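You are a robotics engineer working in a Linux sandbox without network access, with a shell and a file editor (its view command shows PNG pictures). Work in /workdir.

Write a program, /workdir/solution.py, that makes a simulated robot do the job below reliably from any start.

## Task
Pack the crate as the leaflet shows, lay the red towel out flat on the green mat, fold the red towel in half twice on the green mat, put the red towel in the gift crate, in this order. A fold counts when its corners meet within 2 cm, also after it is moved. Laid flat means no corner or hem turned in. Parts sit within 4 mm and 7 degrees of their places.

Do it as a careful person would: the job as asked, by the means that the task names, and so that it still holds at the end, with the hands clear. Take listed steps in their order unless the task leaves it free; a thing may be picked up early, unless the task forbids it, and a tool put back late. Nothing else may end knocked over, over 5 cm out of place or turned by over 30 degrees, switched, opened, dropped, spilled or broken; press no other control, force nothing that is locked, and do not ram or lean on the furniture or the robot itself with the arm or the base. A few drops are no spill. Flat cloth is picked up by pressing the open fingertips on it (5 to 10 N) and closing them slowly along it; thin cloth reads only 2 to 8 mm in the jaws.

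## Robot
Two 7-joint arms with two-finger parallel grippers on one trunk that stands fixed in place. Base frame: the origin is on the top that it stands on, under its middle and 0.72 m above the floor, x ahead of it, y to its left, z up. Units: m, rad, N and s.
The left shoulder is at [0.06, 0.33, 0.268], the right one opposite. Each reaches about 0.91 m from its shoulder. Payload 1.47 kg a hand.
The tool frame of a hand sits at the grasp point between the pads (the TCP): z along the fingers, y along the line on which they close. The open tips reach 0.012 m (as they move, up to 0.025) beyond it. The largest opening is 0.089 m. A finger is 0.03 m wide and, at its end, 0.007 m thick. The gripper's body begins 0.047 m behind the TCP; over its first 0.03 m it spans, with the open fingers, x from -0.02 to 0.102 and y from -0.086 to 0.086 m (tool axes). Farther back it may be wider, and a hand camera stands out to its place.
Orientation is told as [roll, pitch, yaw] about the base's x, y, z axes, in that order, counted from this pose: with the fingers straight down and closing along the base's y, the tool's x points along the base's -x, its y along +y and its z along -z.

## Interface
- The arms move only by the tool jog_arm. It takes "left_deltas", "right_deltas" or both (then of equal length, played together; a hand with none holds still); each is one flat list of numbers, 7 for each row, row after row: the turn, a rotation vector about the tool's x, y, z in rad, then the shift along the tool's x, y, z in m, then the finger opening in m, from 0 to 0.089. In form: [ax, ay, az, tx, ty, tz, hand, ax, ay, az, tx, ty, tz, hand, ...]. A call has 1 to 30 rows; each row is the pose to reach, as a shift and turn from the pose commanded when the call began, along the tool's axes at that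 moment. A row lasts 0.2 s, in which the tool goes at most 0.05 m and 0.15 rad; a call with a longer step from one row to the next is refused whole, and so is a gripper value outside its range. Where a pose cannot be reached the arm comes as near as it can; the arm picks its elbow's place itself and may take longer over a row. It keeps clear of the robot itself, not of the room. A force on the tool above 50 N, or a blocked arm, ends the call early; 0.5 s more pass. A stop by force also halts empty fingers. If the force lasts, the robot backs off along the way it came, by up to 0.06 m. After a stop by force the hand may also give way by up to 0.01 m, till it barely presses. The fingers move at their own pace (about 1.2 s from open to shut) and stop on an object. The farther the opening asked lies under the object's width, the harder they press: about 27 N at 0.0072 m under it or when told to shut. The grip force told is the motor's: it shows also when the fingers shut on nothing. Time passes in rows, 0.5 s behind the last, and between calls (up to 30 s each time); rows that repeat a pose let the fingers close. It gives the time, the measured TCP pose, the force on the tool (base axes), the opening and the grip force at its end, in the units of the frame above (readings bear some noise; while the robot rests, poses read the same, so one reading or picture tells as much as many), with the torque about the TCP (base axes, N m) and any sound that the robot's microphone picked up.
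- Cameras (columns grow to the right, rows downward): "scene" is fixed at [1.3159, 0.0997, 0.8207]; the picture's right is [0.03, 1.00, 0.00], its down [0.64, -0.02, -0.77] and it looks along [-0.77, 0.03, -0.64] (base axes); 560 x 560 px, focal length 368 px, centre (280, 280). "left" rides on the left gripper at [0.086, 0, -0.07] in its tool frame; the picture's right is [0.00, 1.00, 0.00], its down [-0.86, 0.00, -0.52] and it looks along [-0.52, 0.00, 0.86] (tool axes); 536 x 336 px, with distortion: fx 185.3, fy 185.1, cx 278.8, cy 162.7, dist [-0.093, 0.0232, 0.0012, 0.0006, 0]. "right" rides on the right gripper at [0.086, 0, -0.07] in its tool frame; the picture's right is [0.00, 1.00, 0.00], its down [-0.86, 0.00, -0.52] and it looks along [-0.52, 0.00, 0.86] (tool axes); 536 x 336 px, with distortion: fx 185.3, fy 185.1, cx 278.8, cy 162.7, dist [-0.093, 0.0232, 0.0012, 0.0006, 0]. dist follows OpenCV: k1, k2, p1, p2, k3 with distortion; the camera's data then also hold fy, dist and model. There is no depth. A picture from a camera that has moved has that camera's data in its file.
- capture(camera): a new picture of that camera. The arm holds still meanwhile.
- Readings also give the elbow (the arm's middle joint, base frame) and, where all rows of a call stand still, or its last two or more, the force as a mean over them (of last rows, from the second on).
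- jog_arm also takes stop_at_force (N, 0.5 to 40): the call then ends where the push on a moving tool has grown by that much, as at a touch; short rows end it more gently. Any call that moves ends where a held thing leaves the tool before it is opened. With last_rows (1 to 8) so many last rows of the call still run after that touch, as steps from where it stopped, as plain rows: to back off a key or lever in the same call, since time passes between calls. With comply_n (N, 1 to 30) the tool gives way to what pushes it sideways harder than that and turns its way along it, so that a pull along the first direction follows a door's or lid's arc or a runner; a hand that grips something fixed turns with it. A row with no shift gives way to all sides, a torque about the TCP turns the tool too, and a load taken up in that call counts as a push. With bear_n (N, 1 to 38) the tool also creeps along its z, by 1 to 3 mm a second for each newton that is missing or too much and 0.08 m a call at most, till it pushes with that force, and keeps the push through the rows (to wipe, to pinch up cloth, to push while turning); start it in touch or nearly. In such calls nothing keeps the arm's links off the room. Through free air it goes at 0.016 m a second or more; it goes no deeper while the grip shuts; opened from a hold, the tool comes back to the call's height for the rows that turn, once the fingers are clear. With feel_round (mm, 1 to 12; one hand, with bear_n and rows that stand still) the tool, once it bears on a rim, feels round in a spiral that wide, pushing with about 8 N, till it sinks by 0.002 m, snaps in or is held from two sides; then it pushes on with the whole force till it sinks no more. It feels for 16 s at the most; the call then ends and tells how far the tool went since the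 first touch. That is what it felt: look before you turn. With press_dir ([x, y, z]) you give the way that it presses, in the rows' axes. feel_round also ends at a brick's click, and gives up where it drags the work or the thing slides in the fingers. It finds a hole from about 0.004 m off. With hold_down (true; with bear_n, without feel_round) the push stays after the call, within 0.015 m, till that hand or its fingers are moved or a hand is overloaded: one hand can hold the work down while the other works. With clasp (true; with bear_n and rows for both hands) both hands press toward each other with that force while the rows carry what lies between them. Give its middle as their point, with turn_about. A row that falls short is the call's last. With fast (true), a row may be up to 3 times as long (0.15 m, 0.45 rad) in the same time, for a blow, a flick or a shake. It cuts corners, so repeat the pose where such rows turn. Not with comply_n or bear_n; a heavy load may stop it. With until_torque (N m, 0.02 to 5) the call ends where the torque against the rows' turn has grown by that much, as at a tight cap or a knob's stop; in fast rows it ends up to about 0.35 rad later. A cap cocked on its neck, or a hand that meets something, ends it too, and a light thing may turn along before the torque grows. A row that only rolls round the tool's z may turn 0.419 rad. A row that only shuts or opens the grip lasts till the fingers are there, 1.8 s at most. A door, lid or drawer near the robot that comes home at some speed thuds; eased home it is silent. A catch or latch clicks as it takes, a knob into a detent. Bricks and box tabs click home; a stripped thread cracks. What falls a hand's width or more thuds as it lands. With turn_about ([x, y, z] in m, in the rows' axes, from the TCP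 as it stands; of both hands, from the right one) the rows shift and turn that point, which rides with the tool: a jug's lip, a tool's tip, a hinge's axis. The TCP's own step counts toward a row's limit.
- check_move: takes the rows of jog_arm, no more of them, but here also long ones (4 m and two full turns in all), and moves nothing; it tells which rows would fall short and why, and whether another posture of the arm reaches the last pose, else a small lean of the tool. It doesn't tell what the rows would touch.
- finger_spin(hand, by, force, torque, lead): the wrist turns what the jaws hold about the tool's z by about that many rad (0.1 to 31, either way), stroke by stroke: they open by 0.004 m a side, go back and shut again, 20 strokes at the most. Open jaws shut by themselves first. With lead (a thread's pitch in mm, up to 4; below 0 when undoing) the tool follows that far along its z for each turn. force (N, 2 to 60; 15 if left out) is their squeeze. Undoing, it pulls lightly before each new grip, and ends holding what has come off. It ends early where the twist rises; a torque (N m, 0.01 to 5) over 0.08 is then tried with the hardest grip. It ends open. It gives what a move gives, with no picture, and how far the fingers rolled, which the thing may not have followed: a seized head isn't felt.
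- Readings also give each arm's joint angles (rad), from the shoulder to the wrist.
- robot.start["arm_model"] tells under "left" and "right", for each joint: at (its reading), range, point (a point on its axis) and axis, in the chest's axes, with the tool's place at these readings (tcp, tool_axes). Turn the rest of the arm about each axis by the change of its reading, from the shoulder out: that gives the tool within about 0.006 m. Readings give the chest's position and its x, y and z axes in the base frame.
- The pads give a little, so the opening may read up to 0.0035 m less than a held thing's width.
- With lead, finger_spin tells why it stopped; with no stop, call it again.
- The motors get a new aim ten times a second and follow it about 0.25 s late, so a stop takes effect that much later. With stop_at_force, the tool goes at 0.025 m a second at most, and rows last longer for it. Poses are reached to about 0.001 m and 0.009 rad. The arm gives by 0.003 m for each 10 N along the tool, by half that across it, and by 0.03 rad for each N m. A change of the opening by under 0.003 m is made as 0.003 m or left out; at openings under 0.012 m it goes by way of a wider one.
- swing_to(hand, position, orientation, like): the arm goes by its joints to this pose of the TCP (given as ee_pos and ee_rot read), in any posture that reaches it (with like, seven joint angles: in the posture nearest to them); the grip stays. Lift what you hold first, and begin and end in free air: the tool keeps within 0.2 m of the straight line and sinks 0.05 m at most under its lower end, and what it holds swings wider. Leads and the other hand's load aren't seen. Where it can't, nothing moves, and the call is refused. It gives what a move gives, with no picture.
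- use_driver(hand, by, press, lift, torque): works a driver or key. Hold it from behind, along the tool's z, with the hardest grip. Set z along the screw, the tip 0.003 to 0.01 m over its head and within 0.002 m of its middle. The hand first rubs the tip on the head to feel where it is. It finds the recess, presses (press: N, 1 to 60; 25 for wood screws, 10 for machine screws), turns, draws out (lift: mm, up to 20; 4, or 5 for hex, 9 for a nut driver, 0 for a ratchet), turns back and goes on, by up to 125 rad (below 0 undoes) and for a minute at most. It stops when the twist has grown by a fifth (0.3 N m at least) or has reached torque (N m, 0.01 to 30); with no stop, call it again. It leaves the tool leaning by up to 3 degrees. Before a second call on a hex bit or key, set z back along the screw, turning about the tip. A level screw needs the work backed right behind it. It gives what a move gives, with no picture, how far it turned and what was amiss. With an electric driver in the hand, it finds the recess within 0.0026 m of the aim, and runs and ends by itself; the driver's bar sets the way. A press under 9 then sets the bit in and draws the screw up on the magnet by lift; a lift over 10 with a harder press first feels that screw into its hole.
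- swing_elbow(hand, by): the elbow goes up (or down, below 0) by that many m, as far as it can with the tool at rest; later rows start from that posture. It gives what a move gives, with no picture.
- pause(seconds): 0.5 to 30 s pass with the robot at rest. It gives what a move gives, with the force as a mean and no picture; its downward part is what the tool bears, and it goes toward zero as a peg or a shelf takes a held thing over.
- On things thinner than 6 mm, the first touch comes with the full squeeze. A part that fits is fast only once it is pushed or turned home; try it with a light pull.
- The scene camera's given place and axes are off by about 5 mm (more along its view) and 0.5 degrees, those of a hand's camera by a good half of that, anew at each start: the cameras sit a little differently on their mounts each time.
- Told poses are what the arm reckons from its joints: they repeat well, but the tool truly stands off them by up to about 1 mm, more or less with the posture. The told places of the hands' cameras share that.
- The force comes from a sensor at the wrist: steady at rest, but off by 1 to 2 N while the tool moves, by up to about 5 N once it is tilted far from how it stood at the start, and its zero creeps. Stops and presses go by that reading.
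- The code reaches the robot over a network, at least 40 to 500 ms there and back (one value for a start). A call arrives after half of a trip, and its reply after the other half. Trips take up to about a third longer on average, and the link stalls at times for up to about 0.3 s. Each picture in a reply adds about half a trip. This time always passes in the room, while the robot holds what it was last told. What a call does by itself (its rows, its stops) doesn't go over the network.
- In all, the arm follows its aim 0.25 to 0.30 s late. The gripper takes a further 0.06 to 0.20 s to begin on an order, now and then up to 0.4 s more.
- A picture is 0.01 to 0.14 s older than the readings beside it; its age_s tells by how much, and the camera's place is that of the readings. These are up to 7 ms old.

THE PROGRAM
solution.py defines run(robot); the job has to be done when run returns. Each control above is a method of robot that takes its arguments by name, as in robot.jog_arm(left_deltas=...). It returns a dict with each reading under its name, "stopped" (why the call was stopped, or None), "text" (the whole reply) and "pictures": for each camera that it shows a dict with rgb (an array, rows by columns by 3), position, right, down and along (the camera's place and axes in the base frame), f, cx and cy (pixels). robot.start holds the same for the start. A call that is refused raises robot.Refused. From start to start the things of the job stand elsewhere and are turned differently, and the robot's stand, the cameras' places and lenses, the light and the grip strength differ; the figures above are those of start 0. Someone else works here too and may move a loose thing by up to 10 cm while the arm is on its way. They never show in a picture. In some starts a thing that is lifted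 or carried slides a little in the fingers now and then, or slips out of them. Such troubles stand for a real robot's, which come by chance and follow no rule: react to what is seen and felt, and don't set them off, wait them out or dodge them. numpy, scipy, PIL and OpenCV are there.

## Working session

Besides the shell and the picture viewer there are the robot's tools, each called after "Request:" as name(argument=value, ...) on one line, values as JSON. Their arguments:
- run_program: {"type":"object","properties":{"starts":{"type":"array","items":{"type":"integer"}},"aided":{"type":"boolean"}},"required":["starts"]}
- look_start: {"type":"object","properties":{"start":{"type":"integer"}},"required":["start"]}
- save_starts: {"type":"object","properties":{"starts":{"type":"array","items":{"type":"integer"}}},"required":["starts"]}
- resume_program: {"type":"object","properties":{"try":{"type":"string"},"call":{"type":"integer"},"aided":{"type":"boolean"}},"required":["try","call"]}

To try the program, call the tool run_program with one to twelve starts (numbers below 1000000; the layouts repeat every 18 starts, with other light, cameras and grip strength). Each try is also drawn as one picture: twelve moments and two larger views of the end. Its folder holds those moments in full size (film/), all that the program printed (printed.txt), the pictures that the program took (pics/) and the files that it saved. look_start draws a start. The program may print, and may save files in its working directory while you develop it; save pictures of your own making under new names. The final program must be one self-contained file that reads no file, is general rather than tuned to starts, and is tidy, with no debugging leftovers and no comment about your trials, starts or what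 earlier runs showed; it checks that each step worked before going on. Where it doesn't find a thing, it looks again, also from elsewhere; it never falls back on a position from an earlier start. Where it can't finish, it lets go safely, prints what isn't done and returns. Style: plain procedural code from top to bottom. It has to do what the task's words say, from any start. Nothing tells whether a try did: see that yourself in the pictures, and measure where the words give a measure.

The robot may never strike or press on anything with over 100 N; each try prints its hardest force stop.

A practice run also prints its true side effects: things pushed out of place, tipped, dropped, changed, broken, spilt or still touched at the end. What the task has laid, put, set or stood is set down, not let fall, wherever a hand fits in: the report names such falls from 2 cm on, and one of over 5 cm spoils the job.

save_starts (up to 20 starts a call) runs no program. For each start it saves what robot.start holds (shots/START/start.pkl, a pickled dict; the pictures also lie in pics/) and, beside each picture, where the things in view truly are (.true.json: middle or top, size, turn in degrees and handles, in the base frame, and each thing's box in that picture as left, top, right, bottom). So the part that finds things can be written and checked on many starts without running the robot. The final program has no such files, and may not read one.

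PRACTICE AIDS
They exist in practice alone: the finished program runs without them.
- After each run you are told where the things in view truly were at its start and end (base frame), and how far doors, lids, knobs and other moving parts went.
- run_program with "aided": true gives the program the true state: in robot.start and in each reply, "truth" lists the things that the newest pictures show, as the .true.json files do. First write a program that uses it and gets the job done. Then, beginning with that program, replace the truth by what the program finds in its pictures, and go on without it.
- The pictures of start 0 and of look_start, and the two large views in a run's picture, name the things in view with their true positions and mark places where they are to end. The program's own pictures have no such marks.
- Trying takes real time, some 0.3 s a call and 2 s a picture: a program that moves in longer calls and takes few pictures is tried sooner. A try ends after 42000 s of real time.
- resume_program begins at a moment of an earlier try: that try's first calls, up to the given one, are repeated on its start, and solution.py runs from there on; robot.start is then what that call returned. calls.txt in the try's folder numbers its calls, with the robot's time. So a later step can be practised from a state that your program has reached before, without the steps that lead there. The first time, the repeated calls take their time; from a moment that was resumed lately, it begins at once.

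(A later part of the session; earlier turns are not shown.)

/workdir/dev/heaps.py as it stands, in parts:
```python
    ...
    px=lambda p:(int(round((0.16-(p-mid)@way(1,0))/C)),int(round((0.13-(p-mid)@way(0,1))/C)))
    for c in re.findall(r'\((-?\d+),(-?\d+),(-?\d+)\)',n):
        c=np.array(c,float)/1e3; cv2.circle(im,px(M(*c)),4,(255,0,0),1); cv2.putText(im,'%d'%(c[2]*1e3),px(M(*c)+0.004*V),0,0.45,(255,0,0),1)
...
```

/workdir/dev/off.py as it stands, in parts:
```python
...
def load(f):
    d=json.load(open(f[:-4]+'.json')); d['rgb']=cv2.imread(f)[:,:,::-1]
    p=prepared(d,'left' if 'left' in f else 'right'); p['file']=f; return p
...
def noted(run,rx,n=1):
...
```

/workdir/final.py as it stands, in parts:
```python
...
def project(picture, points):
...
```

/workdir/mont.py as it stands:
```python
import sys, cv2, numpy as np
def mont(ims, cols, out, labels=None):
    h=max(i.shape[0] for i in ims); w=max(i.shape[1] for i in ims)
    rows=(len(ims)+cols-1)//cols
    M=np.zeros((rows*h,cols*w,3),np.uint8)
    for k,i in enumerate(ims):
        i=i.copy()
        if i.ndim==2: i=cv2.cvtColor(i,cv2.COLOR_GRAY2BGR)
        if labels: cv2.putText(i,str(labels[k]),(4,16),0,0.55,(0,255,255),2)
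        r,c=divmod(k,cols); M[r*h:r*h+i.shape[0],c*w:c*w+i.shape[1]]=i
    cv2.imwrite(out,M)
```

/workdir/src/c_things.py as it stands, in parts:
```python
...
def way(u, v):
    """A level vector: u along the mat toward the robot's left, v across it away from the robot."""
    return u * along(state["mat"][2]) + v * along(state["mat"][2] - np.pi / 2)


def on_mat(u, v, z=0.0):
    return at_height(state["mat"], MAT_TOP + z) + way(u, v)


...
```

```bash
cd /workdir; for s in 1008 1010 1014 1016 1017 1018 1020; do echo == $s; grep -E "^# (FLAT|ONCE|FOLD|edge|SEE|END|force)" runs/133_start$s/log.txt | cut -c1-190; done
```

```text
== 1008
# FLAT ('(179,174,6) (-216,164,1) (-208,-112,6) (187,-95,16)', 1.0, 0.019)
# ONCE ('(175,84,6) (-220,78,2) (-221,77,1) (175,84,1)', 0.48, 0.029)
# FOLD (-119,19,0) [-0.0002 -0.0018] 0.999 [0.004  0.0077 0.0041 0.0038] ('(-221,77,1) (1,-1,3) (-3,0,5) (1,1,13)', 12, 0.019)
# edge (-21,24,0) (-22,24,0) 0.013 0.042
# SEE clamped ('(-221,77,1) (-1,-1,3) (-4,-1,5) (4,1,13)', 13, 0.041) 0.0032
# SEE 0.295 ('(-97,110,1) (0,0,3) (-1,-1,5) (18,9,13)', 23, 0.055) 0.0032
# SEE 0.185 ('(27,123,1) (0,0,3) (-1,-1,5) (20,8,13)', 25, 0.09) 0.0032
# SEE 0.065 ('(142,123,1) (1,-1,3) (-1,-2,5) (21,7,14)', 26, 0.092) 0.0032
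# SEE 0.02 ('(190,124,1) (0,0,3) (0,-1,4) (16,8,15)', 23, 0.084) 0.0032
# SEE -0.025 ('(265,130,30) (2,-1,33) (6,-3,39) (8,5,28)', 14, 0.076) 0.0032
# SEE -0.072 ('(276,125,3) (1,1,4) (-1,-1,7) (24,8,15)', 28, 0.057) 0.0032
# SEE -0.085 ('(286,124,3) (1,1,4) (-1,-1,7) (23,8,15)', 27, 0.044) 0.0032
# SEE free ('(286,124,3) (1,1,4) (-1,-2,7) (23,8,15)', 27, 0.03) 0.036
# FOLD (388,64,0) [0.0037 0.0025] 0.973 [0.007 0.001 0.001 0.012] ('(286,124,3) (1,1,4) (-1,-2,7) (23,8,15)', 27, 0.03)
# force [ 0.4 -0.6  0. ]
# SEE stroked ('(286,124,3) (1,1,4) (-1,-2,7) (23,8,15)', 27, 0.03) 0.0
# END 30 min 22:47
== 1010
# FLAT ('(179,176,1) (-217,162,5) (-202,-96,26) (182,-94,18)', 0.98, 0.029)
# ONCE ('(176,84,3) (-219,76,9) (-219,76,2) (176,84,1)', 0.48, 0.028)
# FOLD (-118,18,0) [ 0.0003 -0.0027] 0.999 [0.0043 0.0074 0.0029 0.0023] ('(-219,76,1) (-3,-3,5) (-5,-1,7) (-1,2,12)', 11, 0.019)
# edge (-20,25,0) (-21,25,0) 0.013 0.042
# SEE clamped ('(-219,76,1) (-3,-3,5) (-5,-1,6) (1,1,12)', 11, 0.043) 0.0122
# SEE 0.295 ('(-98,101,1) (-1,-3,4) (-4,-2,6) (13,4,17)', 21, 0.054) 0.0122
# SEE 0.185 ('(29,119,1) (-2,-2,4) (-4,-2,6) (13,2,17)', 21, 0.088) 0.0122
# SEE 0.065 ('(144,120,1) (-1,-3,4) (-3,-3,7) (15,4,13)', 20, 0.089) 0.0122
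# SEE 0.02 ('(188,121,1) (-2,-2,4) (-4,-2,5) (10,3,17)', 19, 0.081) 0.0122
# SEE -0.025 ('(267,125,33) (0,-1,38) (0,-4,47) (10,4,37)', 16, 0.074) 0.0122
# SEE -0.072 ('(274,123,3) (-1,-1,6) (-1,-1,9) (18,5,16)', 22, 0.054) 0.0122
# SEE -0.085 ('(284,122,3) (-1,-1,6) (-1,-2,9) (18,5,16)', 22, 0.04) 0.0122
# SEE free ('(284,122,3) (-1,-1,6) (-1,-2,9) (18,5,16)', 22, 0.029) 0.0358
# FOLD (385,61,0) [0.0008 0.0004] 0.975 [0.0051 0.002  0.0023 0.0069] ('(284,122,3) (-1,-1,6) (-1,-2,9) (18,5,16)', 22, 0.029)
# force [-0.7 -0.2 -0.4]
# SEE stroked ('(284,122,3) (-1,-1,6) (-1,-2,9) (18,5,16)', 22, 0.029) 0.0
# END 46 min 23:04
== 1014
# FLAT ('(-201,-101,17) (195,-101,11) (188,169,6) (-196,161,6)', 0.99, 0.02)
# ONCE ('(-219,77,1) (178,82,1) (176,82,5) (-214,63,3)', 0.49, 0.029)
# FOLD (-121,17,0) [0.0031 0.002 ] 0.993 [0.008  0.0105 0.005  0.0042] ('(-219,77,1) (5,-16,3) (4,4,17) (3,4,24)', 29, 0.027)
# edge (-21,21,0) (-23,21,0) 0.013 0.042
# SEE clamped ('(-219,77,1) (5,-16,3) (4,4,17) (4,5,24)', 30, 0.04) 0.0121
# SEE 0.295 ('(-98,98,1) (7,-14,3) (4,4,13) (15,9,16)', 28, 0.052) 0.0121
# SEE 0.185 ('(29,115,1) (6,-14,3) (4,4,13) (16,8,16)', 28, 0.087) 0.0121
# SEE 0.065 ('(143,118,1) (6,-14,3) (4,4,12) (16,8,15)', 27, 0.088) 0.0121
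# SEE 0.02 ('(188,119,1) (4,-16,3) (1,4,6) (11,8,15)', 29, 0.081) 0.0121
# SEE -0.025 ('(268,122,33) (7,-8,39) (17,3,42) (19,9,39)', 22, 0.073) 0.0121
# SEE -0.072 ('(274,119,3) (0,-7,9) (3,4,14) (18,11,14)', 25, 0.052) 0.0121
# SEE -0.085 ('(284,117,3) (-1,-6,9) (2,5,14) (17,11,14)', 25, 0.037) 0.0121
# SEE free ('(284,117,3) (-1,-6,9) (2,5,14) (17,11,14)', 25, 0.026) 0.036
# FOLD (387,62,0) [0.001  0.0048] 0.969 [0.0061 0.0056 0.0022 0.0158] ('(284,117,3) (-1,-6,9) (2,5,14) (17,11,14)', 25, 0.026)
# force [-0.5  0.2  0.4]
# SEE stroked ('(284,117,3) (-1,-6,9) (1,6,11) (16,11,13)', 24, 0.025) 0.0
# END 34 min 22:52
== 1016
# FLAT ('(189,-95,15) (-204,-111,13) (-217,160,4) (179,175,1)', 1.0, 0.018)
# ONCE ('(179,83,1) (-218,75,1) (-220,75,7) (176,84,2)', 0.49, 0.029)
# FOLD (-121,16,0) [ 0.0016 -0.0019] 0.995 [0.0037 0.009  0.0044 0.0026] ('(-219,76,1) (-1,-1,5) (1,-2,6) (-4,0,10)', 10, 0.022)
# edge (-22,22,0) (-25,22,0) 0.013 0.042
# SEE clamped ('(-219,76,1) (-2,-1,5) (1,-2,8) (3,1,13)', 12, 0.045) 0.0032
# SEE 0.295 ('(-93,109,1) (-1,-1,5) (6,0,7) (21,17,11)', 29, 0.059) 0.0032
# SEE 0.185 ('(32,125,1) (-1,0,5) (8,1,7) (25,17,10)', 32, 0.091) 0.0032
# SEE 0.065 ('(149,126,1) (-2,-1,5) (9,1,7) (26,18,10)', 34, 0.094) 0.0032
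# SEE 0.02 ('(195,127,1) (-1,0,4) (8,0,5) (22,16,16)', 31, 0.088) 0.0032
# SEE -0.025 ('(268,131,32) (2,-1,36) (4,1,29) (11,18,18)', 27, 0.076) 0.0032
# SEE -0.072 ('(280,128,3) (-1,0,7) (11,2,9) (29,19,11)', 36, 0.058) 0.0032
# SEE -0.085 ('(290,129,3) (-1,-1,7) (11,2,9) (29,19,11)', 36, 0.046) 0.0032
# SEE free ('(292,129,3) (-1,0,7) (11,2,9) (29,19,11)', 36, 0.041) 0.036
# FOLD (393,67,0) [0.006  0.0093] 0.976 [0.0089 0.0077 0.0031 0.0082] ('(292,129,3) (-1,0,7) (11,2,9) (29,19,11)', 36, 0.041)
# force [-0.5  1.1  0.3]
# SEE stroked ('(269,105,4) (3,6,13) (1,4,14) (-1,18,19)', 23, 0.059) 0.0
# END 31 min 22:49
== 1017
# FLAT ('(185,-96,19) (-205,-104,12) (-211,169,1) (182,162,16)', 0.99, 0.022)
# ONCE ('(175,82,1) (-216,75,1) (-221,77,2) (173,71,17)', 0.48, 0.029)
# FOLD (-122,15,0) [ 0.0023 -0.0009] 0.995 [0.004  0.0139 0.0037 0.0049] ('(-216,74,1) (-6,-1,1) (-6,-8,10) (-4,-1,17)', 17, 0.042)
# edge (-22,21,0) (-25,21,0) 0.008 0.03
# SEE clamped ('(-216,74,1) (-6,-1,1) (-6,-8,10) (-4,-2,16)', 16, 0.041) 0.0047
# SEE 0.295 ('(-90,109,1) (-5,-2,2) (-5,-9,10) (-3,-3,16)', 16, 0.053) 0.0047
# SEE 0.185 ('(38,129,1) (-6,-1,2) (-6,-8,10) (-3,-3,16)', 16, 0.082) 0.0047
# SEE 0.065 ('(153,132,1) (-5,-2,2) (-6,-8,10) (-3,-3,16)', 16, 0.088) 0.0047
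# SEE 0.02 ('(197,130,1) (-5,-1,1) (-6,-8,6) (-4,-1,11)', 11, 0.082) 0.0047
# SEE -0.025 ('(245,132,18) (-2,1,18) (-9,-8,25) (-13,-2,39)', 25, 0.071) 0.0047
# SEE -0.072 ('(284,134,3) (-3,0,5) (-4,-9,8) (62,-1,15)', 67, 0.051) 0.0047
# SEE -0.085 ('(295,132,3) (-2,-1,5) (-3,-10,8) (62,-1,15)', 66, 0.041) 0.0047
# SEE free ('(295,132,3) (-3,0,5) (-2,-9,8) (63,-1,15)', 67, 0.039) 0.0356
# FOLD (392,66,0) [-0.0007 -0.0019] 0.976 [0.004 0.01  0.002 0.007] ('(295,132,3) (-3,0,5) (-2,-9,8) (63,-1,15)', 67, 0.039)
# force [0.1 0.  1.6]
# SEE stroked ('(295,132,3) (-3,0,5) (-4,-7,11) (62,-1,15)', 67, 0.039) 0.0
# END 35 min 22:53
== 1018
# FLAT ('(-208,163,1) (186,171,1) (199,-80,13) (-193,-105,17)', 0.97, 0.02)
# ONCE ('(-216,77,2) (180,64,3) (171,101,1) (-223,73,1)', 0.5, 0.029)
# FOLD (-120,21,0) [-0.0035  0.0142] 0.995 [0.0106 0.004  0.0039 0.0106] ('(-223,73,1) (4,1,3) (2,-22,4) (7,23,2)', 45, 0.03)
# END 34 min 22:52
== 1020
# FLAT ('(184,-87,16) (-204,-106,11) (-213,164,3) (180,173,1)', 0.98, 0.019)
# ONCE ('(177,81,1) (-217,76,1) (-218,73,5) (176,84,5)', 0.48, 0.03)
# FOLD (-120,15,0) [0.0008 0.0022] 0.994 [0.0069 0.0033 0.0042 0.0062] ('(-217,76,1) (-1,-3,4) (-5,-9,5) (-6,-5,10)', 12, 0.022)
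# edge (-21,24,0) (-24,23,0) 0.013 0.042
# SEE clamped ('(-217,76,1) (-1,-3,4) (-5,-9,5) (-5,-5,11)', 12, 0.042) 0.0116
# SEE 0.295 ('(-96,102,1) (1,-3,4) (-2,-9,5) (17,17,8)', 33, 0.055) 0.0121
# SEE 0.185 ('(34,120,1) (0,-3,4) (-4,-8,5) (18,16,8)', 33, 0.087) 0.0116
# SEE 0.065 ('(146,122,1) (-1,-4,4) (-4,-10,5) (18,15,10)', 33, 0.091) 0.0116
# SEE 0.02 ('(193,123,1) (-1,-2,4) (-4,-9,4) (17,16,11)', 33, 0.082) 0.0116
# SEE -0.025 ('(266,125,28) (3,-4,31) (1,-11,40) (9,15,23)', 32, 0.073) 0.0116
# SEE -0.072 ('(276,123,3) (1,-4,7) (-3,-11,7) (21,16,8)', 36, 0.055) 0.0116
# SEE -0.085 ('(288,123,3) (0,-4,7) (-3,-11,7) (20,16,9)', 35, 0.041) 0.0121
# SEE free ('(288,123,3) (0,-4,7) (-3,-11,7) (20,16,8)', 35, 0.025) 0.036
# FOLD (388,65,0) [0.0022 0.0039] 0.98 [0.005 0.003 0.002 0.008] ('(288,123,3) (0,-4,7) (-3,-11,7) (20,16,8)', 35, 0.025)
# force [-0.3  0.6  0.4]
# SEE stroked ('(288,123,3) (0,-4,7) (-3,-11,7) (20,16,8)', 35, 0.025) 0.0
# END 30 min 22:48
```

```bash
cd /workdir; grep -h "check greeting" runs/133*/log.txt | cut -c23-70 | paste - - -
```

```text
 0.0 [ 0.1183  0.0515 -1.8076] 0.91 [([-0.063, 0	 -0.05 [ 0.1365 -0.403   8.9463] 1.0 [([-0.063, 	 0.05 [  1.3893   3.8089 -10.4347] 0.52 [([-0.06
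 0.0 [ 0.2234  1.551  14.0794] 0.94 [([-0.065, 0	 -0.05 [0.4592 0.6233 2.9019] 0.92 [([-0.065, 0.	 0.05 [  0.4906   1.6197 -17.2897] 0.93 [([-0.06
 0.0 [ 0.3601  0.218  16.8447] 0.74 [([-0.066, 0	 -0.05 [ 1.0063 -0.2901  5.1578] 1.0 [([-0.066, 	 0.05 [  1.7735   0.8307 -66.8022] 0.67 [([-0.06
 0.0 [   1.4039    1.8354 -108.4655] 0.89 [([-0.	 -0.05 [-0.4343 -0.0467 10.2386] 0.92 [([-0.066,	 0.05 [  1.2316   1.7747 -87.3759] 0.85 [([-0.06
 0.0 [ 7.5076 -3.4849 87.0361] 0.94 [([-0.065, 0	 -0.05 [2.5685 2.1322 2.8087] 0.76 [([-0.065, 0.	 0.05 [  1.2656   4.3508 -16.0739] 0.59 [([-0.06
 0.0 [-0.7914  1.7557 41.6179] 0.52 [([0.545, 0.	 -0.05 [-3.6575  1.9131 21.9221] 0.89 [([0.545, 	 0.05 [ -0.1332   0.1413 -64.5372] 0.67 [([0.545
 0.0 [  2.3864   1.6913 -13.8049] 0.65 [([-0.065	 -0.05 [2.9847 1.5394 2.9096] 0.85 [([-0.065, 0.	 0.05 [  2.2077   2.7044 -30.8005] 0.78 [([-0.06
 0.0 [-0.0206  1.9552 11.0268] 1.0 [([-0.065, 0.	 -0.05 [0.7264 0.8677 4.184 ] 0.95 [([-0.065, 0.	 0.05 [  0.5309   2.1962 -24.996 ] 0.78 [([-0.06
 0.0 [ 0.2364  1.6863 72.6265] 0.58 [([-0.065, 0	 -0.05 [-1.1301 -0.278  12.0173] 0.96 [([-0.065,	 0.05 [  0.6245   1.7067 -86.6391] 0.85 [([-0.06
 0.0 [ -1.1855   0.7599 -10.6378] 0.97 [([-0.067	 -0.05 [-0.8182  0.2342 10.3367] 1.0 [([-0.067, 	 0.05 [  0.2158   2.2175 -78.5626] 0.81 [([-0.06
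 0.0 [ 0.5222  0.9598 84.6215] 0.67 [([-0.068, 0	 -0.05 [-1.7463 -0.4663  9.5132] 1.0 [([-0.068, 	 0.05 [ -0.0798   0.969  -78.8284] 0.74 [([-0.06
```

```bash
cd /workdir/dev; cat > t5.py <<'EOF'
from off import *
rows=[]
for run in sys.argv[1:]:
    N=noted(run,r'^# (FLAT|FOLD|edge|SEE)',1)
    def top(f,c,hu,hv,z,n=270):
        p=load(f); u=np.linspace(hu,-hu,int(n*hu/hv)); v=np.linspace(hv,-hv,n)
        P=on_mat(*c,z)+u[None,:,None]*way(1,0)+v[:,None,None]*way(0,1); uv=project(p,P).astype(np.float32)
        return cv2.remap(cv2.imread(f),uv[...,0],uv[...,1],cv2.INTER_CUBIC)
    g=lambda k:[n for n in N if k in n[0]]
    raw=lambda k:cv2.resize(cv2.imread(g(k)[-1][2][-1]),(430,270))
    rows.append(np.hstack([top(g('edge')[0][2][-1],(-0.12,0.015),0.128,0.096,0.005),raw('clamped'),raw('0.295'),top(g('FOLD')[-1][2][-1],(0.39,0.065),0.128,0.096,0.008)]))
cv2.imwrite('/workdir/viz/a.png',np.vstack(rows))
EOF
python t5.py 133_start1008 133_start1010 133_start1017 133_start1020 133_start1016; grep -h -A12 "^# edge" ../runs/131_start101[014]/log.txt ../runs/1{27,28,29,30}_start201/log.txt | grep -E "^# (edge|gath)"
```

```text
# edge (-21,23,0) (-22,22,0)
# gathered left (-30,22,0) 0.0 18.5
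# edge (-21,23,0) (-23,23,0)
# gathered left (-34,22,0) 0.0 20.7
# edge (-23,24,0) (-27,24,0)
# gathered left (-35,23,0) 0.0044 28.0
# edge (-22,24,0) (-25,23,0)
# gathered left (-33,23,0) 0.0043 19.7
# edge (-24,19,0) (-27,19,0)
# gathered left (-36,19,0) 0.0048 27.9
```

View /workdir/viz/a.png

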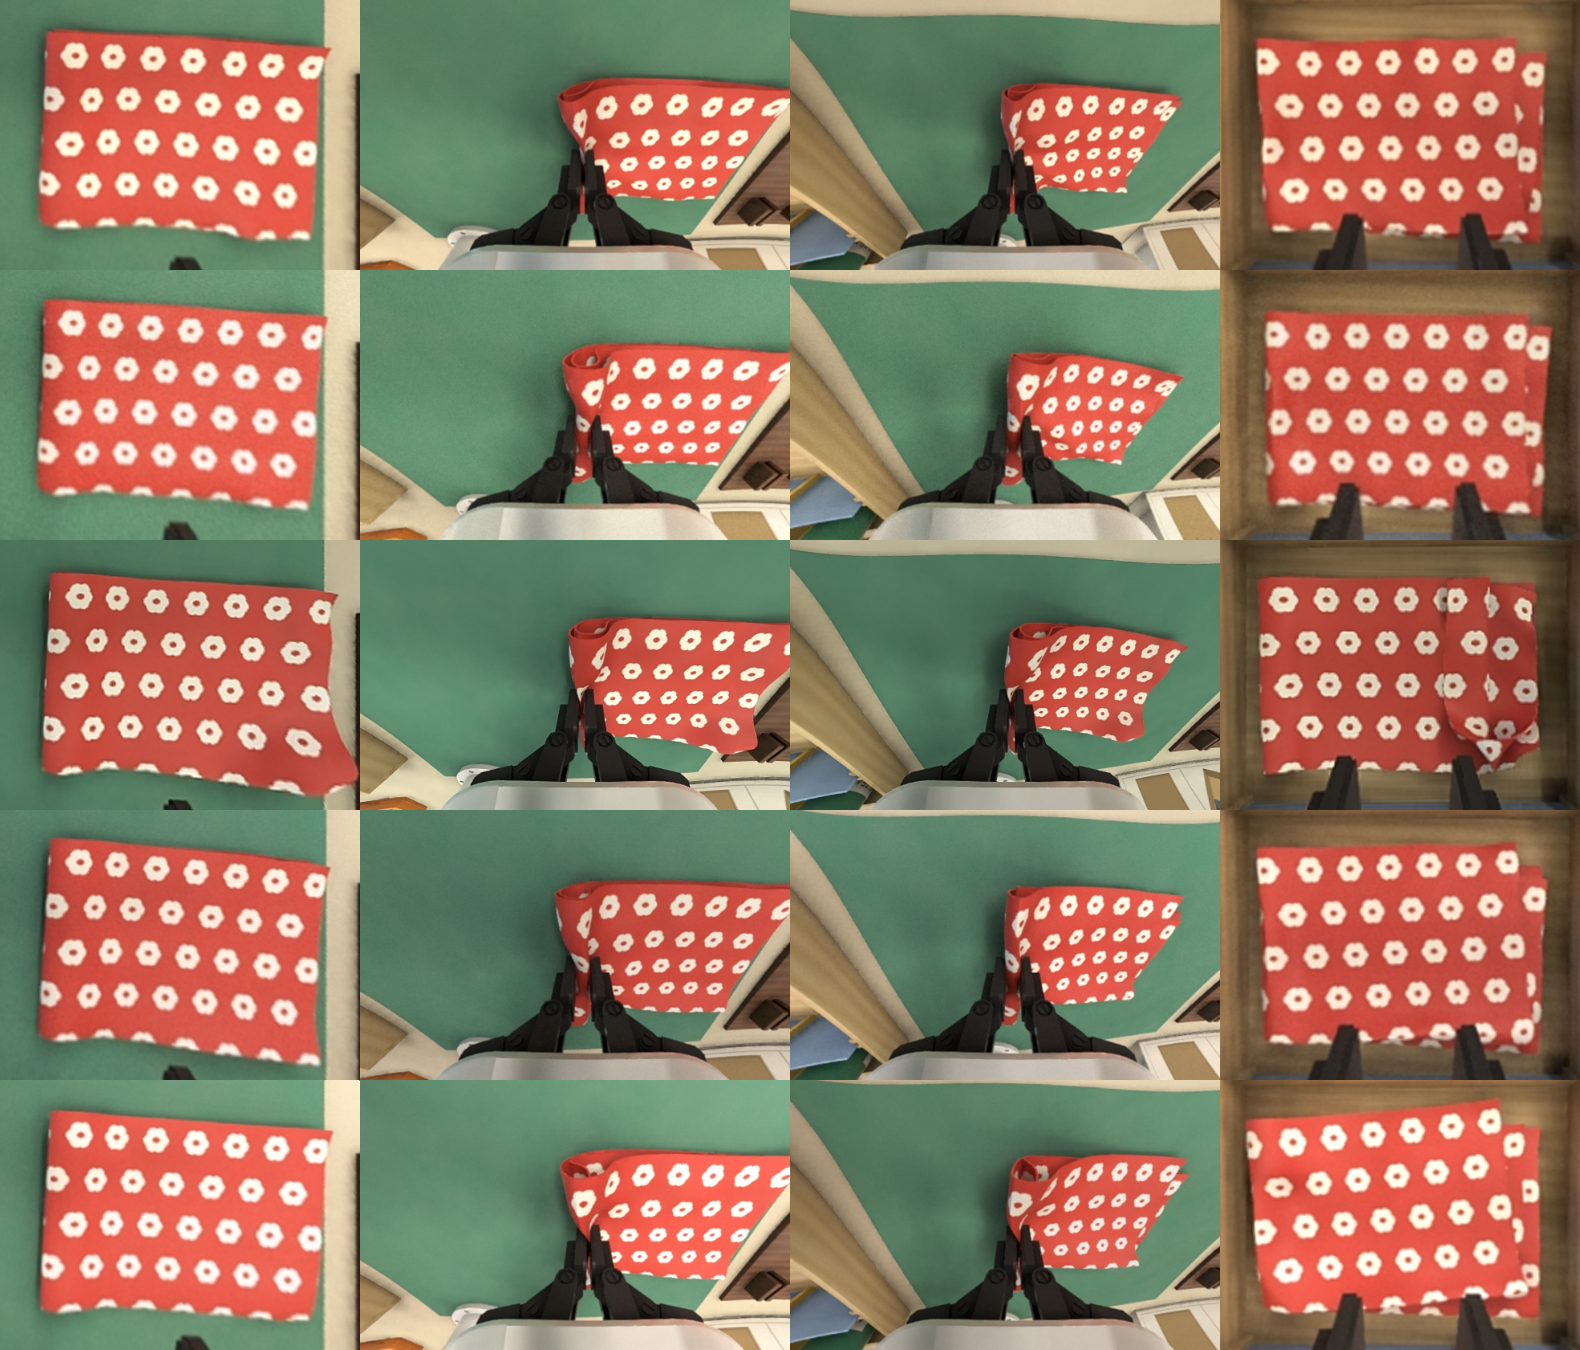

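```bash
cd /workdir; for s in 1008 1010 1011 1012 1014 1016 1017 1018 1020 1021; do echo == $s; sed -n '/^# PACKED/,/^# FLAT/p' runs/133_start$s/log.txt | grep -E "^# (hem|lowest|taut|TROUBLE|gaps|smoothed|gathered|spread)" | sed -E "s/ \('.*//; s/^# //; s/gathered (l|r)[a-z]* /\1/; s/([0-9]\.[0-9]{4})[0-9]+/\1/g" | awk '{printf "%s; ", $0} /^taut|^TROUBLE/{print ""}'; echo; done
```

```text
== 1008
l(-140,30,2) 0.0032 13.0; lowest (-197,51,446) 0.4248; taut 0.383; 
hem (-125,-220,2) (-99,114,2) False; l(-86,102,2) 0.0016 28.4; taut 0.336; 
spread (10,-49,0) [0.364  0.1898] 0.966 [0.0075 0.0063 0.0099 0.0091]; hem (-194,-60,2) (156,103,2) True; l(146,83,2) 0.0023 18.1; r(-172,-65,2) 0.0023 27.7; taut 0.372; 
spread (-13,33,0) [0.3922 0.2765] 1.0 [0.0026 0.0022 0.0048 0.0047]; gaps [0.0045 0.0035 0.0047 0.0032]; spread (-13,33,0) [0.3922 0.2765] 1.0 [0.0026 0.0022 0.0048 0.0047]; 
== 1010
l(-167,77,2) 0.0019 25.8; lowest (-219,25,424) 0.4475; taut 0.417; 
hem (-125,-220,2) (-71,159,2) False; l(-68,142,2) 0.0026 17.4; taut 0.383; 
spread (21,-58,0) [0.3866 0.1837] 0.966 [0.0235 0.0149 0.0053 0.0046]; hem (-190,-106,2) (126,130,2) True; l(121,108,2) 0.0026 26.1; r(-168,-107,2) 0.0 21.2; r(-168,-107,2) 0.0 20.8; TROUBLE the right hand did not get hold of the towel; 
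spread (17,-52,0) [0.3864 0.1767] 0.939 [0.0112 0.0114 0.0068 0.0054]; hem (-188,-102,2) (123,133,2) True; l(118,111,2) 0.0026 26.4; r(-166,-103,2) 0.0 21.0; r(-166,-103,2) 0.0 21.4; TROUBLE the right hand did not get hold of the towel; 
spread (15,-49,0) [0.387 0.174] 0.916 [0.0118 0.013  0.0059 0.0068]; hem (-120,-204,2) (222,2,2) False; l(204,3,2) 0.0019 19.4; r(-114,-187,2) 0.0032 18.3; taut 0.39; 
hem (-154,-82,2) (170,75,2) False; l(163,58,2) 0.0099 23.8; r(-137,-89,2) 0.009 24.3; taut 0.37; 
l(37,27,2) 0.0026 25.9; lowest (-129,19,430) 0.4375; taut 0.397; 
hem (-167,-33,2) (161,123,2) False; l(150,109,2) 0.0115 20.7; r(-151,-41,2) 0.0026 25.0; taut 0.383; 
spread (17,-25,0) [0.3927 0.1981] 0.981 [0.0142 0.0223 0.0058 0.0069]; hem (-204,-22,2) (153,148,2) True; l(143,128,2) 0.0026 25.2; r(-182,-27,2) 0.0026 19.2; taut 0.367; 
spread (-13,33,0) [0.389  0.2741] 1.0 [0.0056 0.0047 0.0041 0.0034]; gaps [0.0078 0.0053 0.0029 0.0021]; spread (-13,33,0) [0.389  0.2741] 1.0 [0.0056 0.0047 0.0041 0.0034]; 
== 1011
l(-152,104,2) 0.0027 27.8; lowest (-177,22,429) 0.4388; taut 0.398; 
hem (-192,-2,2) (126,107,2) False; l(108,104,2) 0.0095 26.2; r(-176,-10,2) 0.0024 19.8; taut 0.336; 
spread (23,-31,0) [0.3875 0.1994] 0.955 [0.0169 0.0069 0.0058 0.0067]; hem (-194,-20,2) (166,135,2) True; l(156,116,2) 0.0024 27.9; r(-173,-26,2) 0.0024 17.2; taut 0.369; 
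spread (-19,36,0) [0.3748 0.2729] 0.985 [0.006  0.0023 0.0099 0.0039]; l(-196,155,2) 0.0024 28.0; lowest (-172,55,398) 0.4704; taut 0.42; 
hem (-125,-220,2) (-69,152,2) False; l(-59,137,2) 0.0017 28.1; taut 0.366; 
spread (8,-38,0) [0.3695 0.1987] 0.933 [0.0033 0.0059 0.0027 0.0199]; hem (-176,-135,2) (89,158,2) False; l(88,140,2) 0.0027 18.7; r(-159,-128,2) 0.0024 17.9; taut 0.385; 
hem (-150,-146,2) (219,-40,2) False; l(204,-30,2) 0.0037 28.3; r(-132,-143,2) 0.0017 28.0; taut 0.424; 
TROUBLE the towel could not be carried on; 
l(-25,1,2) 0.0024 28.0; lowest (-153,-46,410) 0.4598; taut 0.419; 
hem (-125,-220,2) (-61,147,2) False; l(-53,131,2) 0.0027 17.4; taut 0.363; 
spread (11,-33,0) [0.388  0.1897] 0.989 [0.0184 0.0129 0.0071 0.0025]; hem (-202,-34,2) (153,134,2) True; l(143,114,2) 0.0024 28.6; r(-181,-39,2) 0.0027 18.8; taut 0.365; 
spread (-13,36,0) [0.3905 0.2728] 1.001 [0.0087 0.0058 0.0054 0.004 ]; gaps [0.0086 0.0046 0.0045 0.0036]; spread (-13,36,0) [0.3905 0.2728] 1.001 [0.0087 0.0058 0.0054 0.004 ]; 
== 1012
l(-205,42,2) 0.0025 20.6; lowest (-136,73,415) 0.4543; taut 0.414; 
hem (-197,37,2) (160,84,2) False; l(143,89,2) 0.0145 28.4; r(-182,27,2) 0.0025 17.9; taut 0.37; 
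spread (44,-43,0) [0.3796 0.1834] 0.913 [0.0191 0.0109 0.0044 0.0051]; hem (-166,-20,2) (207,102,2) True; l(195,84,2) 0.0025 27.5; r(-145,-28,2) 0.0025 28.0; taut 0.364; 
spread (-8,42,0) [0.3829 0.2356] 0.996 [0.009  0.0022 0.008  0.0013]; gaps [0.0094 0.0032 0.0065 0.0019]; spread (-8,42,0) [0.3829 0.2356] 0.996 [0.009  0.0022 0.008  0.0013]; smoothed left (185,-110,0); smoothed right (-194,-119,0); spread (-3,31,0) [0.3832 0.2303] 0.977 [0.0147 0.0023 0.0101 0.0022]; l(-178,146,2) 0.0025 28.2; lowest (-200,29,401) 0.4679; taut 0.418; 
l(-119,-48,2) 0.0027 27.4; lowest (-223,11,443) 0.3517; taut 0.302; 
hem (-125,-220,2) (-113,131,2) False; l(-105,115,2) 0.0105 24.9; taut 0.372; 
l(-30,-81,2) 0.0035 18.5; lowest (-221,-16,446) 0.2454; TROUBLE the towel hangs in a bunch; 
l(36,-35,2) 0.0025 18.0; lowest (-200,70,429) 0.4077; taut 0.468; 
hem (-185,14,2) (157,127,2) False; l(153,109,2) 0.002 20.0; r(-169,6,2) 0.002 19.9; taut 0.351; 
spread (17,-48,0) [0.3665 0.2021] 0.98 [0.0096 0.0127 0.0163 0.0061]; hem (-190,-30,2) (137,95,2) False; l(129,79,2) 0.0032 28.0; r(-172,-34,2) 0.002 28.0; taut 0.33; 
spread (20,-35,0) [0.3253 0.204 ] 0.975 [0.0272 0.0169 0.012  0.0046]; hem (-161,27,2) (137,104,2) False; l(131,87,2) 0.0065 20.6; r(-146,17,2) 0.0025 20.2; taut 0.288; 

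== 1014
l(-71,87,2) 0.0032 19.4; lowest (-190,59,426) 0.4438; taut 0.403; 
l(-147,-22,2) 0.0029 12.3; lowest (-174,20,391) 0.4762; taut 0.427; 
hem (-163,-6,2) (191,127,2) False; l(180,113,2) 0.0036 7.3; r(-147,-14,2) 0.002 11.7; taut 0.357; 
spread (21,-31,0) [0.3922 0.2057] 0.986 [0.0085 0.0028 0.005  0.0063]; hem (-199,0,2) (173,128,2) True; l(161,109,2) 0.0023 19.7; r(-179,-8,2) 0.0023 20.0; taut 0.371; 
spread (-4,32,0) [0.3921 0.2756] 0.999 [0.0029 0.0023 0.0039 0.0043]; gaps [0.0031 0.0044 0.005  0.0083]; spread (-4,32,0) [0.3921 0.2756] 0.999 [0.0029 0.0023 0.0039 0.0043]; 
== 1016
l(-105,-11,2) 0.002 21.9; lowest (-202,-33,415) 0.4576; taut 0.447; 
hem (-181,24,2) (174,121,2) False; l(159,111,2) 0.0024 20.0; r(-166,14,2) 0.0024 21.5; taut 0.368; 
spread (12,-30,0) [0.3834 0.2041] 0.985 [0.0259 0.0058 0.0076 0.004 ]; hem (-207,-30,2) (149,141,2) True; l(139,121,2) 0.0024 28.1; r(-185,-35,2) 0.0024 28.0; taut 0.371; 
spread (-14,31,0) [0.3927 0.2758] 1.0 [0.003  0.0026 0.0031 0.0032]; gaps [0.0055 0.0061 0.0037 0.0033]; spread (-14,31,0) [0.3927 0.2758] 1.0 [0.003  0.0026 0.0031 0.0032]; 
== 1017
l(-194,78,2) 0.0039 4.2; lowest (-238,2,397) 0.4141; taut 0.384; 
hem (-125,-220,2) (-95,121,2) False; l(-94,103,2) 0.0021 22.7; taut 0.343; 
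spread (-7,-42,0) [0.3826 0.2135] 0.909 [0.0107 0.0163 0.0099 0.0144]; hem (-206,-110,2) (76,154,2) False; l(72,136,2) 0.0029 15.2; r(-189,-107,2) 0.0023 16.6; taut 0.387; 
spread (37,-15,0) [0.3918 0.2056] 0.995 [0.0061 0.0077 0.0046 0.0038]; hem (-178,21,2) (191,141,2) True; l(179,123,2) 0.0029 22.7; r(-158,13,2) 0.0023 22.6; taut 0.365; 
spread (-10,33,0) [0.3923 0.2766] 1.0 [0.     0.004  0.0054 0.0038]; gaps [0.0052 0.003  0.008  0.0041]; spread (-10,33,0) [0.3923 0.2766] 1.0 [0.     0.004  0.0054 0.0038]; 
== 1018
l(163,17,2) 0.0035 28.1; lowest (-139,71,425) 0.3709; taut 0.311; 
l(43,89,2) 0.0027 27.6; lowest (-150,28,395) 0.4715; taut 0.432; 
hem (-125,-220,2) (-55,150,2) False; l(-44,136,2) 0.002 23.2; taut 0.387; 
spread (25,-33,0) [0.3868 0.2008] 0.983 [0.0144 0.0135 0.0042 0.0098]; hem (-191,-51,2) (148,150,2) True; l(141,129,2) 0.0025 27.4; r(-169,-55,2) 0.0 20.8; r(-169,-55,2) 0.0025 27.5; taut 0.371; 
spread (-7,35,0) [0.3882 0.2726] 0.999 [0.0045 0.0025 0.0047 0.0065]; gaps [0.005  0.0062 0.005  0.0043]; spread (-7,35,0) [0.3882 0.2726] 0.999 [0.0045 0.0025 0.0047 0.0065]; 
== 1020
l(-169,-9,2) 0.0024 27.9; lowest (-139,53,414) 0.4530; taut 0.423; 
hem (-198,-49,2) (136,142,2) False; l(126,127,2) 0.0027 27.4; r(-180,-50,2) 0.0104 24.7; taut 0.365; 
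spread (21,-56,0) [0.3908 0.152 ] 0.935 [0.0173 0.0045 0.0055 0.005 ]; hem (-191,-65,2) (170,88,2) True; l(160,69,2) 0.002 17.6; r(-170,-71,2) 0.0024 27.7; taut 0.369; 
spread (-16,36,0) [0.3881 0.2743] 1.0 [0.0039 0.0047 0.006  0.0081]; gaps [0.0024 0.0057 0.0054 0.0081]; spread (-16,36,0) [0.3881 0.2743] 1.0 [0.0039 0.0047 0.006  0.0081]; 
== 1021
l(-61,-43,2) 0.0031 27.7; lowest (-132,-29,441) 0.3094; taut 0.259; 
l(-149,20,2) 0.0028 27.6; lowest (-153,-30,414) 0.4544; taut 0.404; 
hem (-158,-10,2) (187,117,2) False; l(174,104,2) 0.0112 22.1; r(-143,-20,2) 0.0 22.8; r(-143,-20,2) 0.0 22.9; TROUBLE the right hand did not get hold of the towel; 
l(-145,-24,2) 0.0 20.4; l(-145,-24,2) 0.0 20.8; TROUBLE the left hand did not get hold of the towel; 
hem (-161,-16,2) (173,57,2) False; l(160,70,2) 0.0028 27.6; r(-145,-24,2) 0.0 7.3; r(-145,-24,2) 0.0015 27.9; taut 0.331; 
spread (0,-11,0) [0.3355 0.2116] 0.948 [0.0142 0.0092 0.0117 0.0032]; hem (-198,21,2) (84,144,2) False; l(79,126,2) 0.0028 27.9; r(-181,15,2) 0.0025 20.8; taut 0.297; 
spread (7,-38,0) [0.3403 0.2067] 0.992 [0.0257 0.0026 0.0035 0.0049]; hem (-188,3,2) (146,110,2) False; l(136,95,2) 0.0105 27.6; r(-171,-4,2) 0.0015 28.3; taut 0.351; 
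spread (27,-15,0) [0.3789 0.2093] 0.976 [0.0119 0.0133 0.0064 0.0042]; hem (-188,17,2) (174,130,2) True; l(162,111,2) 0.0028 17.8; r(-168,9,2) 0.0025 27.4; taut 0.361; 
spread (-5,30,0) [0.3932 0.2734] 1.0 [0.0118 0.0021 0.0033 0.0031]; gaps [0.0138 0.0043 0.0023 0.0021]; spread (-5,30,0) [0.3932 0.2734] 1.0 [0.0118 0.0021 0.0033 0.0031]; smoothed left (190,-101,0); spread (-5,30,0) [0.393  0.2735] 1.0 [0.0073 0.0032 0.0029 0.0049]; gaps [0.0123 0.0057 0.0035 0.0029]; spread (-5,30,0) [0.393  0.2735] 1.0 [0.0073 0.0032 0.0029 0.0049]; smoothed left (189,-101,0); spread (-5,30,0) [0.393  0.2733] 1.0 [0.0081 0.0039 0.0045 0.0047]; gaps [0.0131 0.0062 0.0031 0.0021]; spread (-5,30,0) [0.393  0.2733] 1.0 [0.0081 0.0039 0.0045 0.0047]; l(-188,-102,2) 0.0028 14.0; lowest (-117,14,429) 0.4383; taut 0.399; 
hem (-160,-88,2) (151,76,2) False; l(134,79,2) 0.0037 16.5; r(-142,-89,2) 0.0015 27.4; taut 0.332; 
hem (-195,47,2) (175,77,2) False; l(159,71,2) 0.0028 27.3; r(-178,40,2) 0.0037 18.7; TROUBLE the towel could not be carried on; 
TROUBLE the towel could not be laid flat; 
```

```bash
cd /workdir/dev; cat > t6.py <<'EOF'
from off import *
rows=[]
for run in sys.argv[1:]:
    N=noted(run,r'^# map',1); ims=[]; last=None
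    for l,call,fs in N:
        C=np.array([[int(x) for x in m] for m in re.findall(r'\((-?\d+),(-?\d+),(-?\d+)\)',l)])
        if last is not None and call-last<=4: last=call; continue
        last=call
        p=load(fs[-1]); hu,hv=0.27,0.24; u=np.linspace(hu,-hu,260); v=np.linspace(hv,-hv,231)
        P=on_mat(0,0,0.002)+u[None,:,None]*way(1,0)+v[:,None,None]*way(0,1); uv=project(p,P).astype(np.float32)
        im=cv2.remap(cv2.imread(fs[-1]),uv[...,0],uv[...,1],cv2.INTER_CUBIC)
        for c in C: cv2.circle(im,(int((hu-c[0]/1e3)/2/hu*260),int((hv-c[1]/1e3)/2/hv*231)),3,(255,0,0),-1)
        cv2.putText(im,f'{run[-4:]} {call}',(3,14),0,0.5,(0,0,0),2); ims.append(im)
    ims+=[ims[0]*0]*(-len(ims)%6)
    rows+=[np.hstack(ims[i:i+6]) for i in range(0,len(ims),6)]
cv2.imwrite('/workdir/viz/a.png',np.vstack(rows))
EOF
python t6.py 133_start1011 133_start1012 133_start1021; cd ..; grep -n -B6 -A2 "57 N\|force on the tool.*5[0-9]" runs/133_start1011/log.txt | cut -c1-330 | tail -12
```

```text
792:571 jog_a t=1336.2 (14) r n=14 p=[0.4504, 0.2569, 0.0675] r=[0.0, 0.002, -0.796] F=[-0.2, -0.7, -0.1] T=[0.08, -0.02, -0.01] w=0.0496 g=0.1 q=[0.81, 1.1, 0.39, 0.86, -0.37, 1.24, -1.23]  ['stops so far: 1, the hardest at 57 N']
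793:572 jog_a t=1338.4 (6) r n=6 p=[0.4505, 0.2568, 0.0381] r=[0.0, 0.0, -0.796] F=[-0.1, -0.6, -0.3] T=[0.05, 0.01, -0.01] w=0.0496 g=0.2 q=[0.81, 1.13, 0.38, 0.88, -0.38, 1.18, -1.22] {'stop_at_force': 3.0} ['stops so far: 1, the hardest at 57 N']
794:573 jog_a t=1341.3 (9) r n=16 p=[0.4502, 0.2566, 0.0279] r=[0.0, 0.0, -0.796] F=[-0.9, -1.0, 0.7] T=[0.02, -0.06, -0.02] w=0.0496 g=0.2 q=[0.81, 1.15, 0.38, 0.89, -0.38, 1.16, -1.22] {'stop_at_force': 3.0} ['stops so far: 1, the hardest at 57 N', "stopped in row 10 (right hand): the force on the tool changed by as much as wa
795:574 jog_a t=1345.4 (13) r n=11 p=[0.4509, 0.2587, 0.0298] r=[0.003, 0.003, -0.798] F=[-0.2, -0.8, 4.7] T=[0.06, -0.03, -0.02] w=0.0105 g=0.1 q=[0.81, 1.15, 0.38, 0.88, -0.38, 1.16, -1.22] {'bear_n': 6.5, 'press_dir': [np.float64(-1.1102230246251563e-15), np.float64(-2.3139476941226257e-32), np.float64(1.0)]} ['stops so far: 
796:575 jog_a t=1346.5 (3) r n=1 p=[0.4497, 0.2571, 0.0314] r=[-0.002, 0.002, -0.797] F=[-0.3, -0.8, -0.2] T=[0.08, -0.04, -0.02] w=0.0109 g=0.1 q=[0.81, 1.14, 0.38, 0.88, -0.38, 1.17, -1.22]  ['stops so far: 1, the hardest at 57 N']
797:576 jog_a t=1348.2 (5) r n=1 p=[0.4498, 0.257, 0.0314] r=[-0.002, 0.002, -0.797] F=[-0.3, -0.6, -0.3] T=[0.06, -0.04, -0.01] w=0.0024 g=28.0 q=[0.81, 1.14, 0.38, 0.88, -0.38, 1.17, -1.22]  ['stops so far: 1, the hardest at 57 N']
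798:577 jog_a t=1349.3 (4) r n=1 p=[0.4492, 0.2575, 0.0412] r=[-0.004, 0.002, -0.797] F=[-0.2, -0.5, -0.3] T=[0.04, -0.01, -0.01] w=0.0024 g=28.1 q=[0.81, 1.13, 0.39, 0.88, -0.37, 1.19, -1.22]  ['stops so far: 1, the hardest at 57 N']
799-# gathered right (-190,34,0) 0.0024 28.1
800:578 jog_a t=1351.3 (8) l n=4 p=[0.2514, 0.5421, 0.1425] r=[0.3, 0.002, -0.847] F=[-0.4, 0.3, -0.1] T=[-0.07, -0.03, -0.01] w=0.0024 g=28.2 q=[-0.65, -0.83, -0.28, 3.04, -0.28, 0.62, 1.62]  ['stops so far: 1, the hardest at 57 N']
801:578 jog_a t=1351.3 (8) r n=4 p=[0.4841, 0.2766, 0.1402] r=[0.45, -0.005, -0.843] F=[-0.1, 0.0, -1.0] T=[-0.01, -0.01, -0.01] w=0.0024 g=27.9 q=[0.76, 0.77, 0.31, 1.37, -0.53, 0.64, -0.99]  ['stops so far: 1, the hardest at 57 N']
802-# FAILED TimeoutError('practice time is up') [('run', 2111), ('put_towel_away', 2078), ('fold_once', 1978), ('carry', 1586), ('play', 151), ('call', 2125)]
803-# END 52 min 23:10
```

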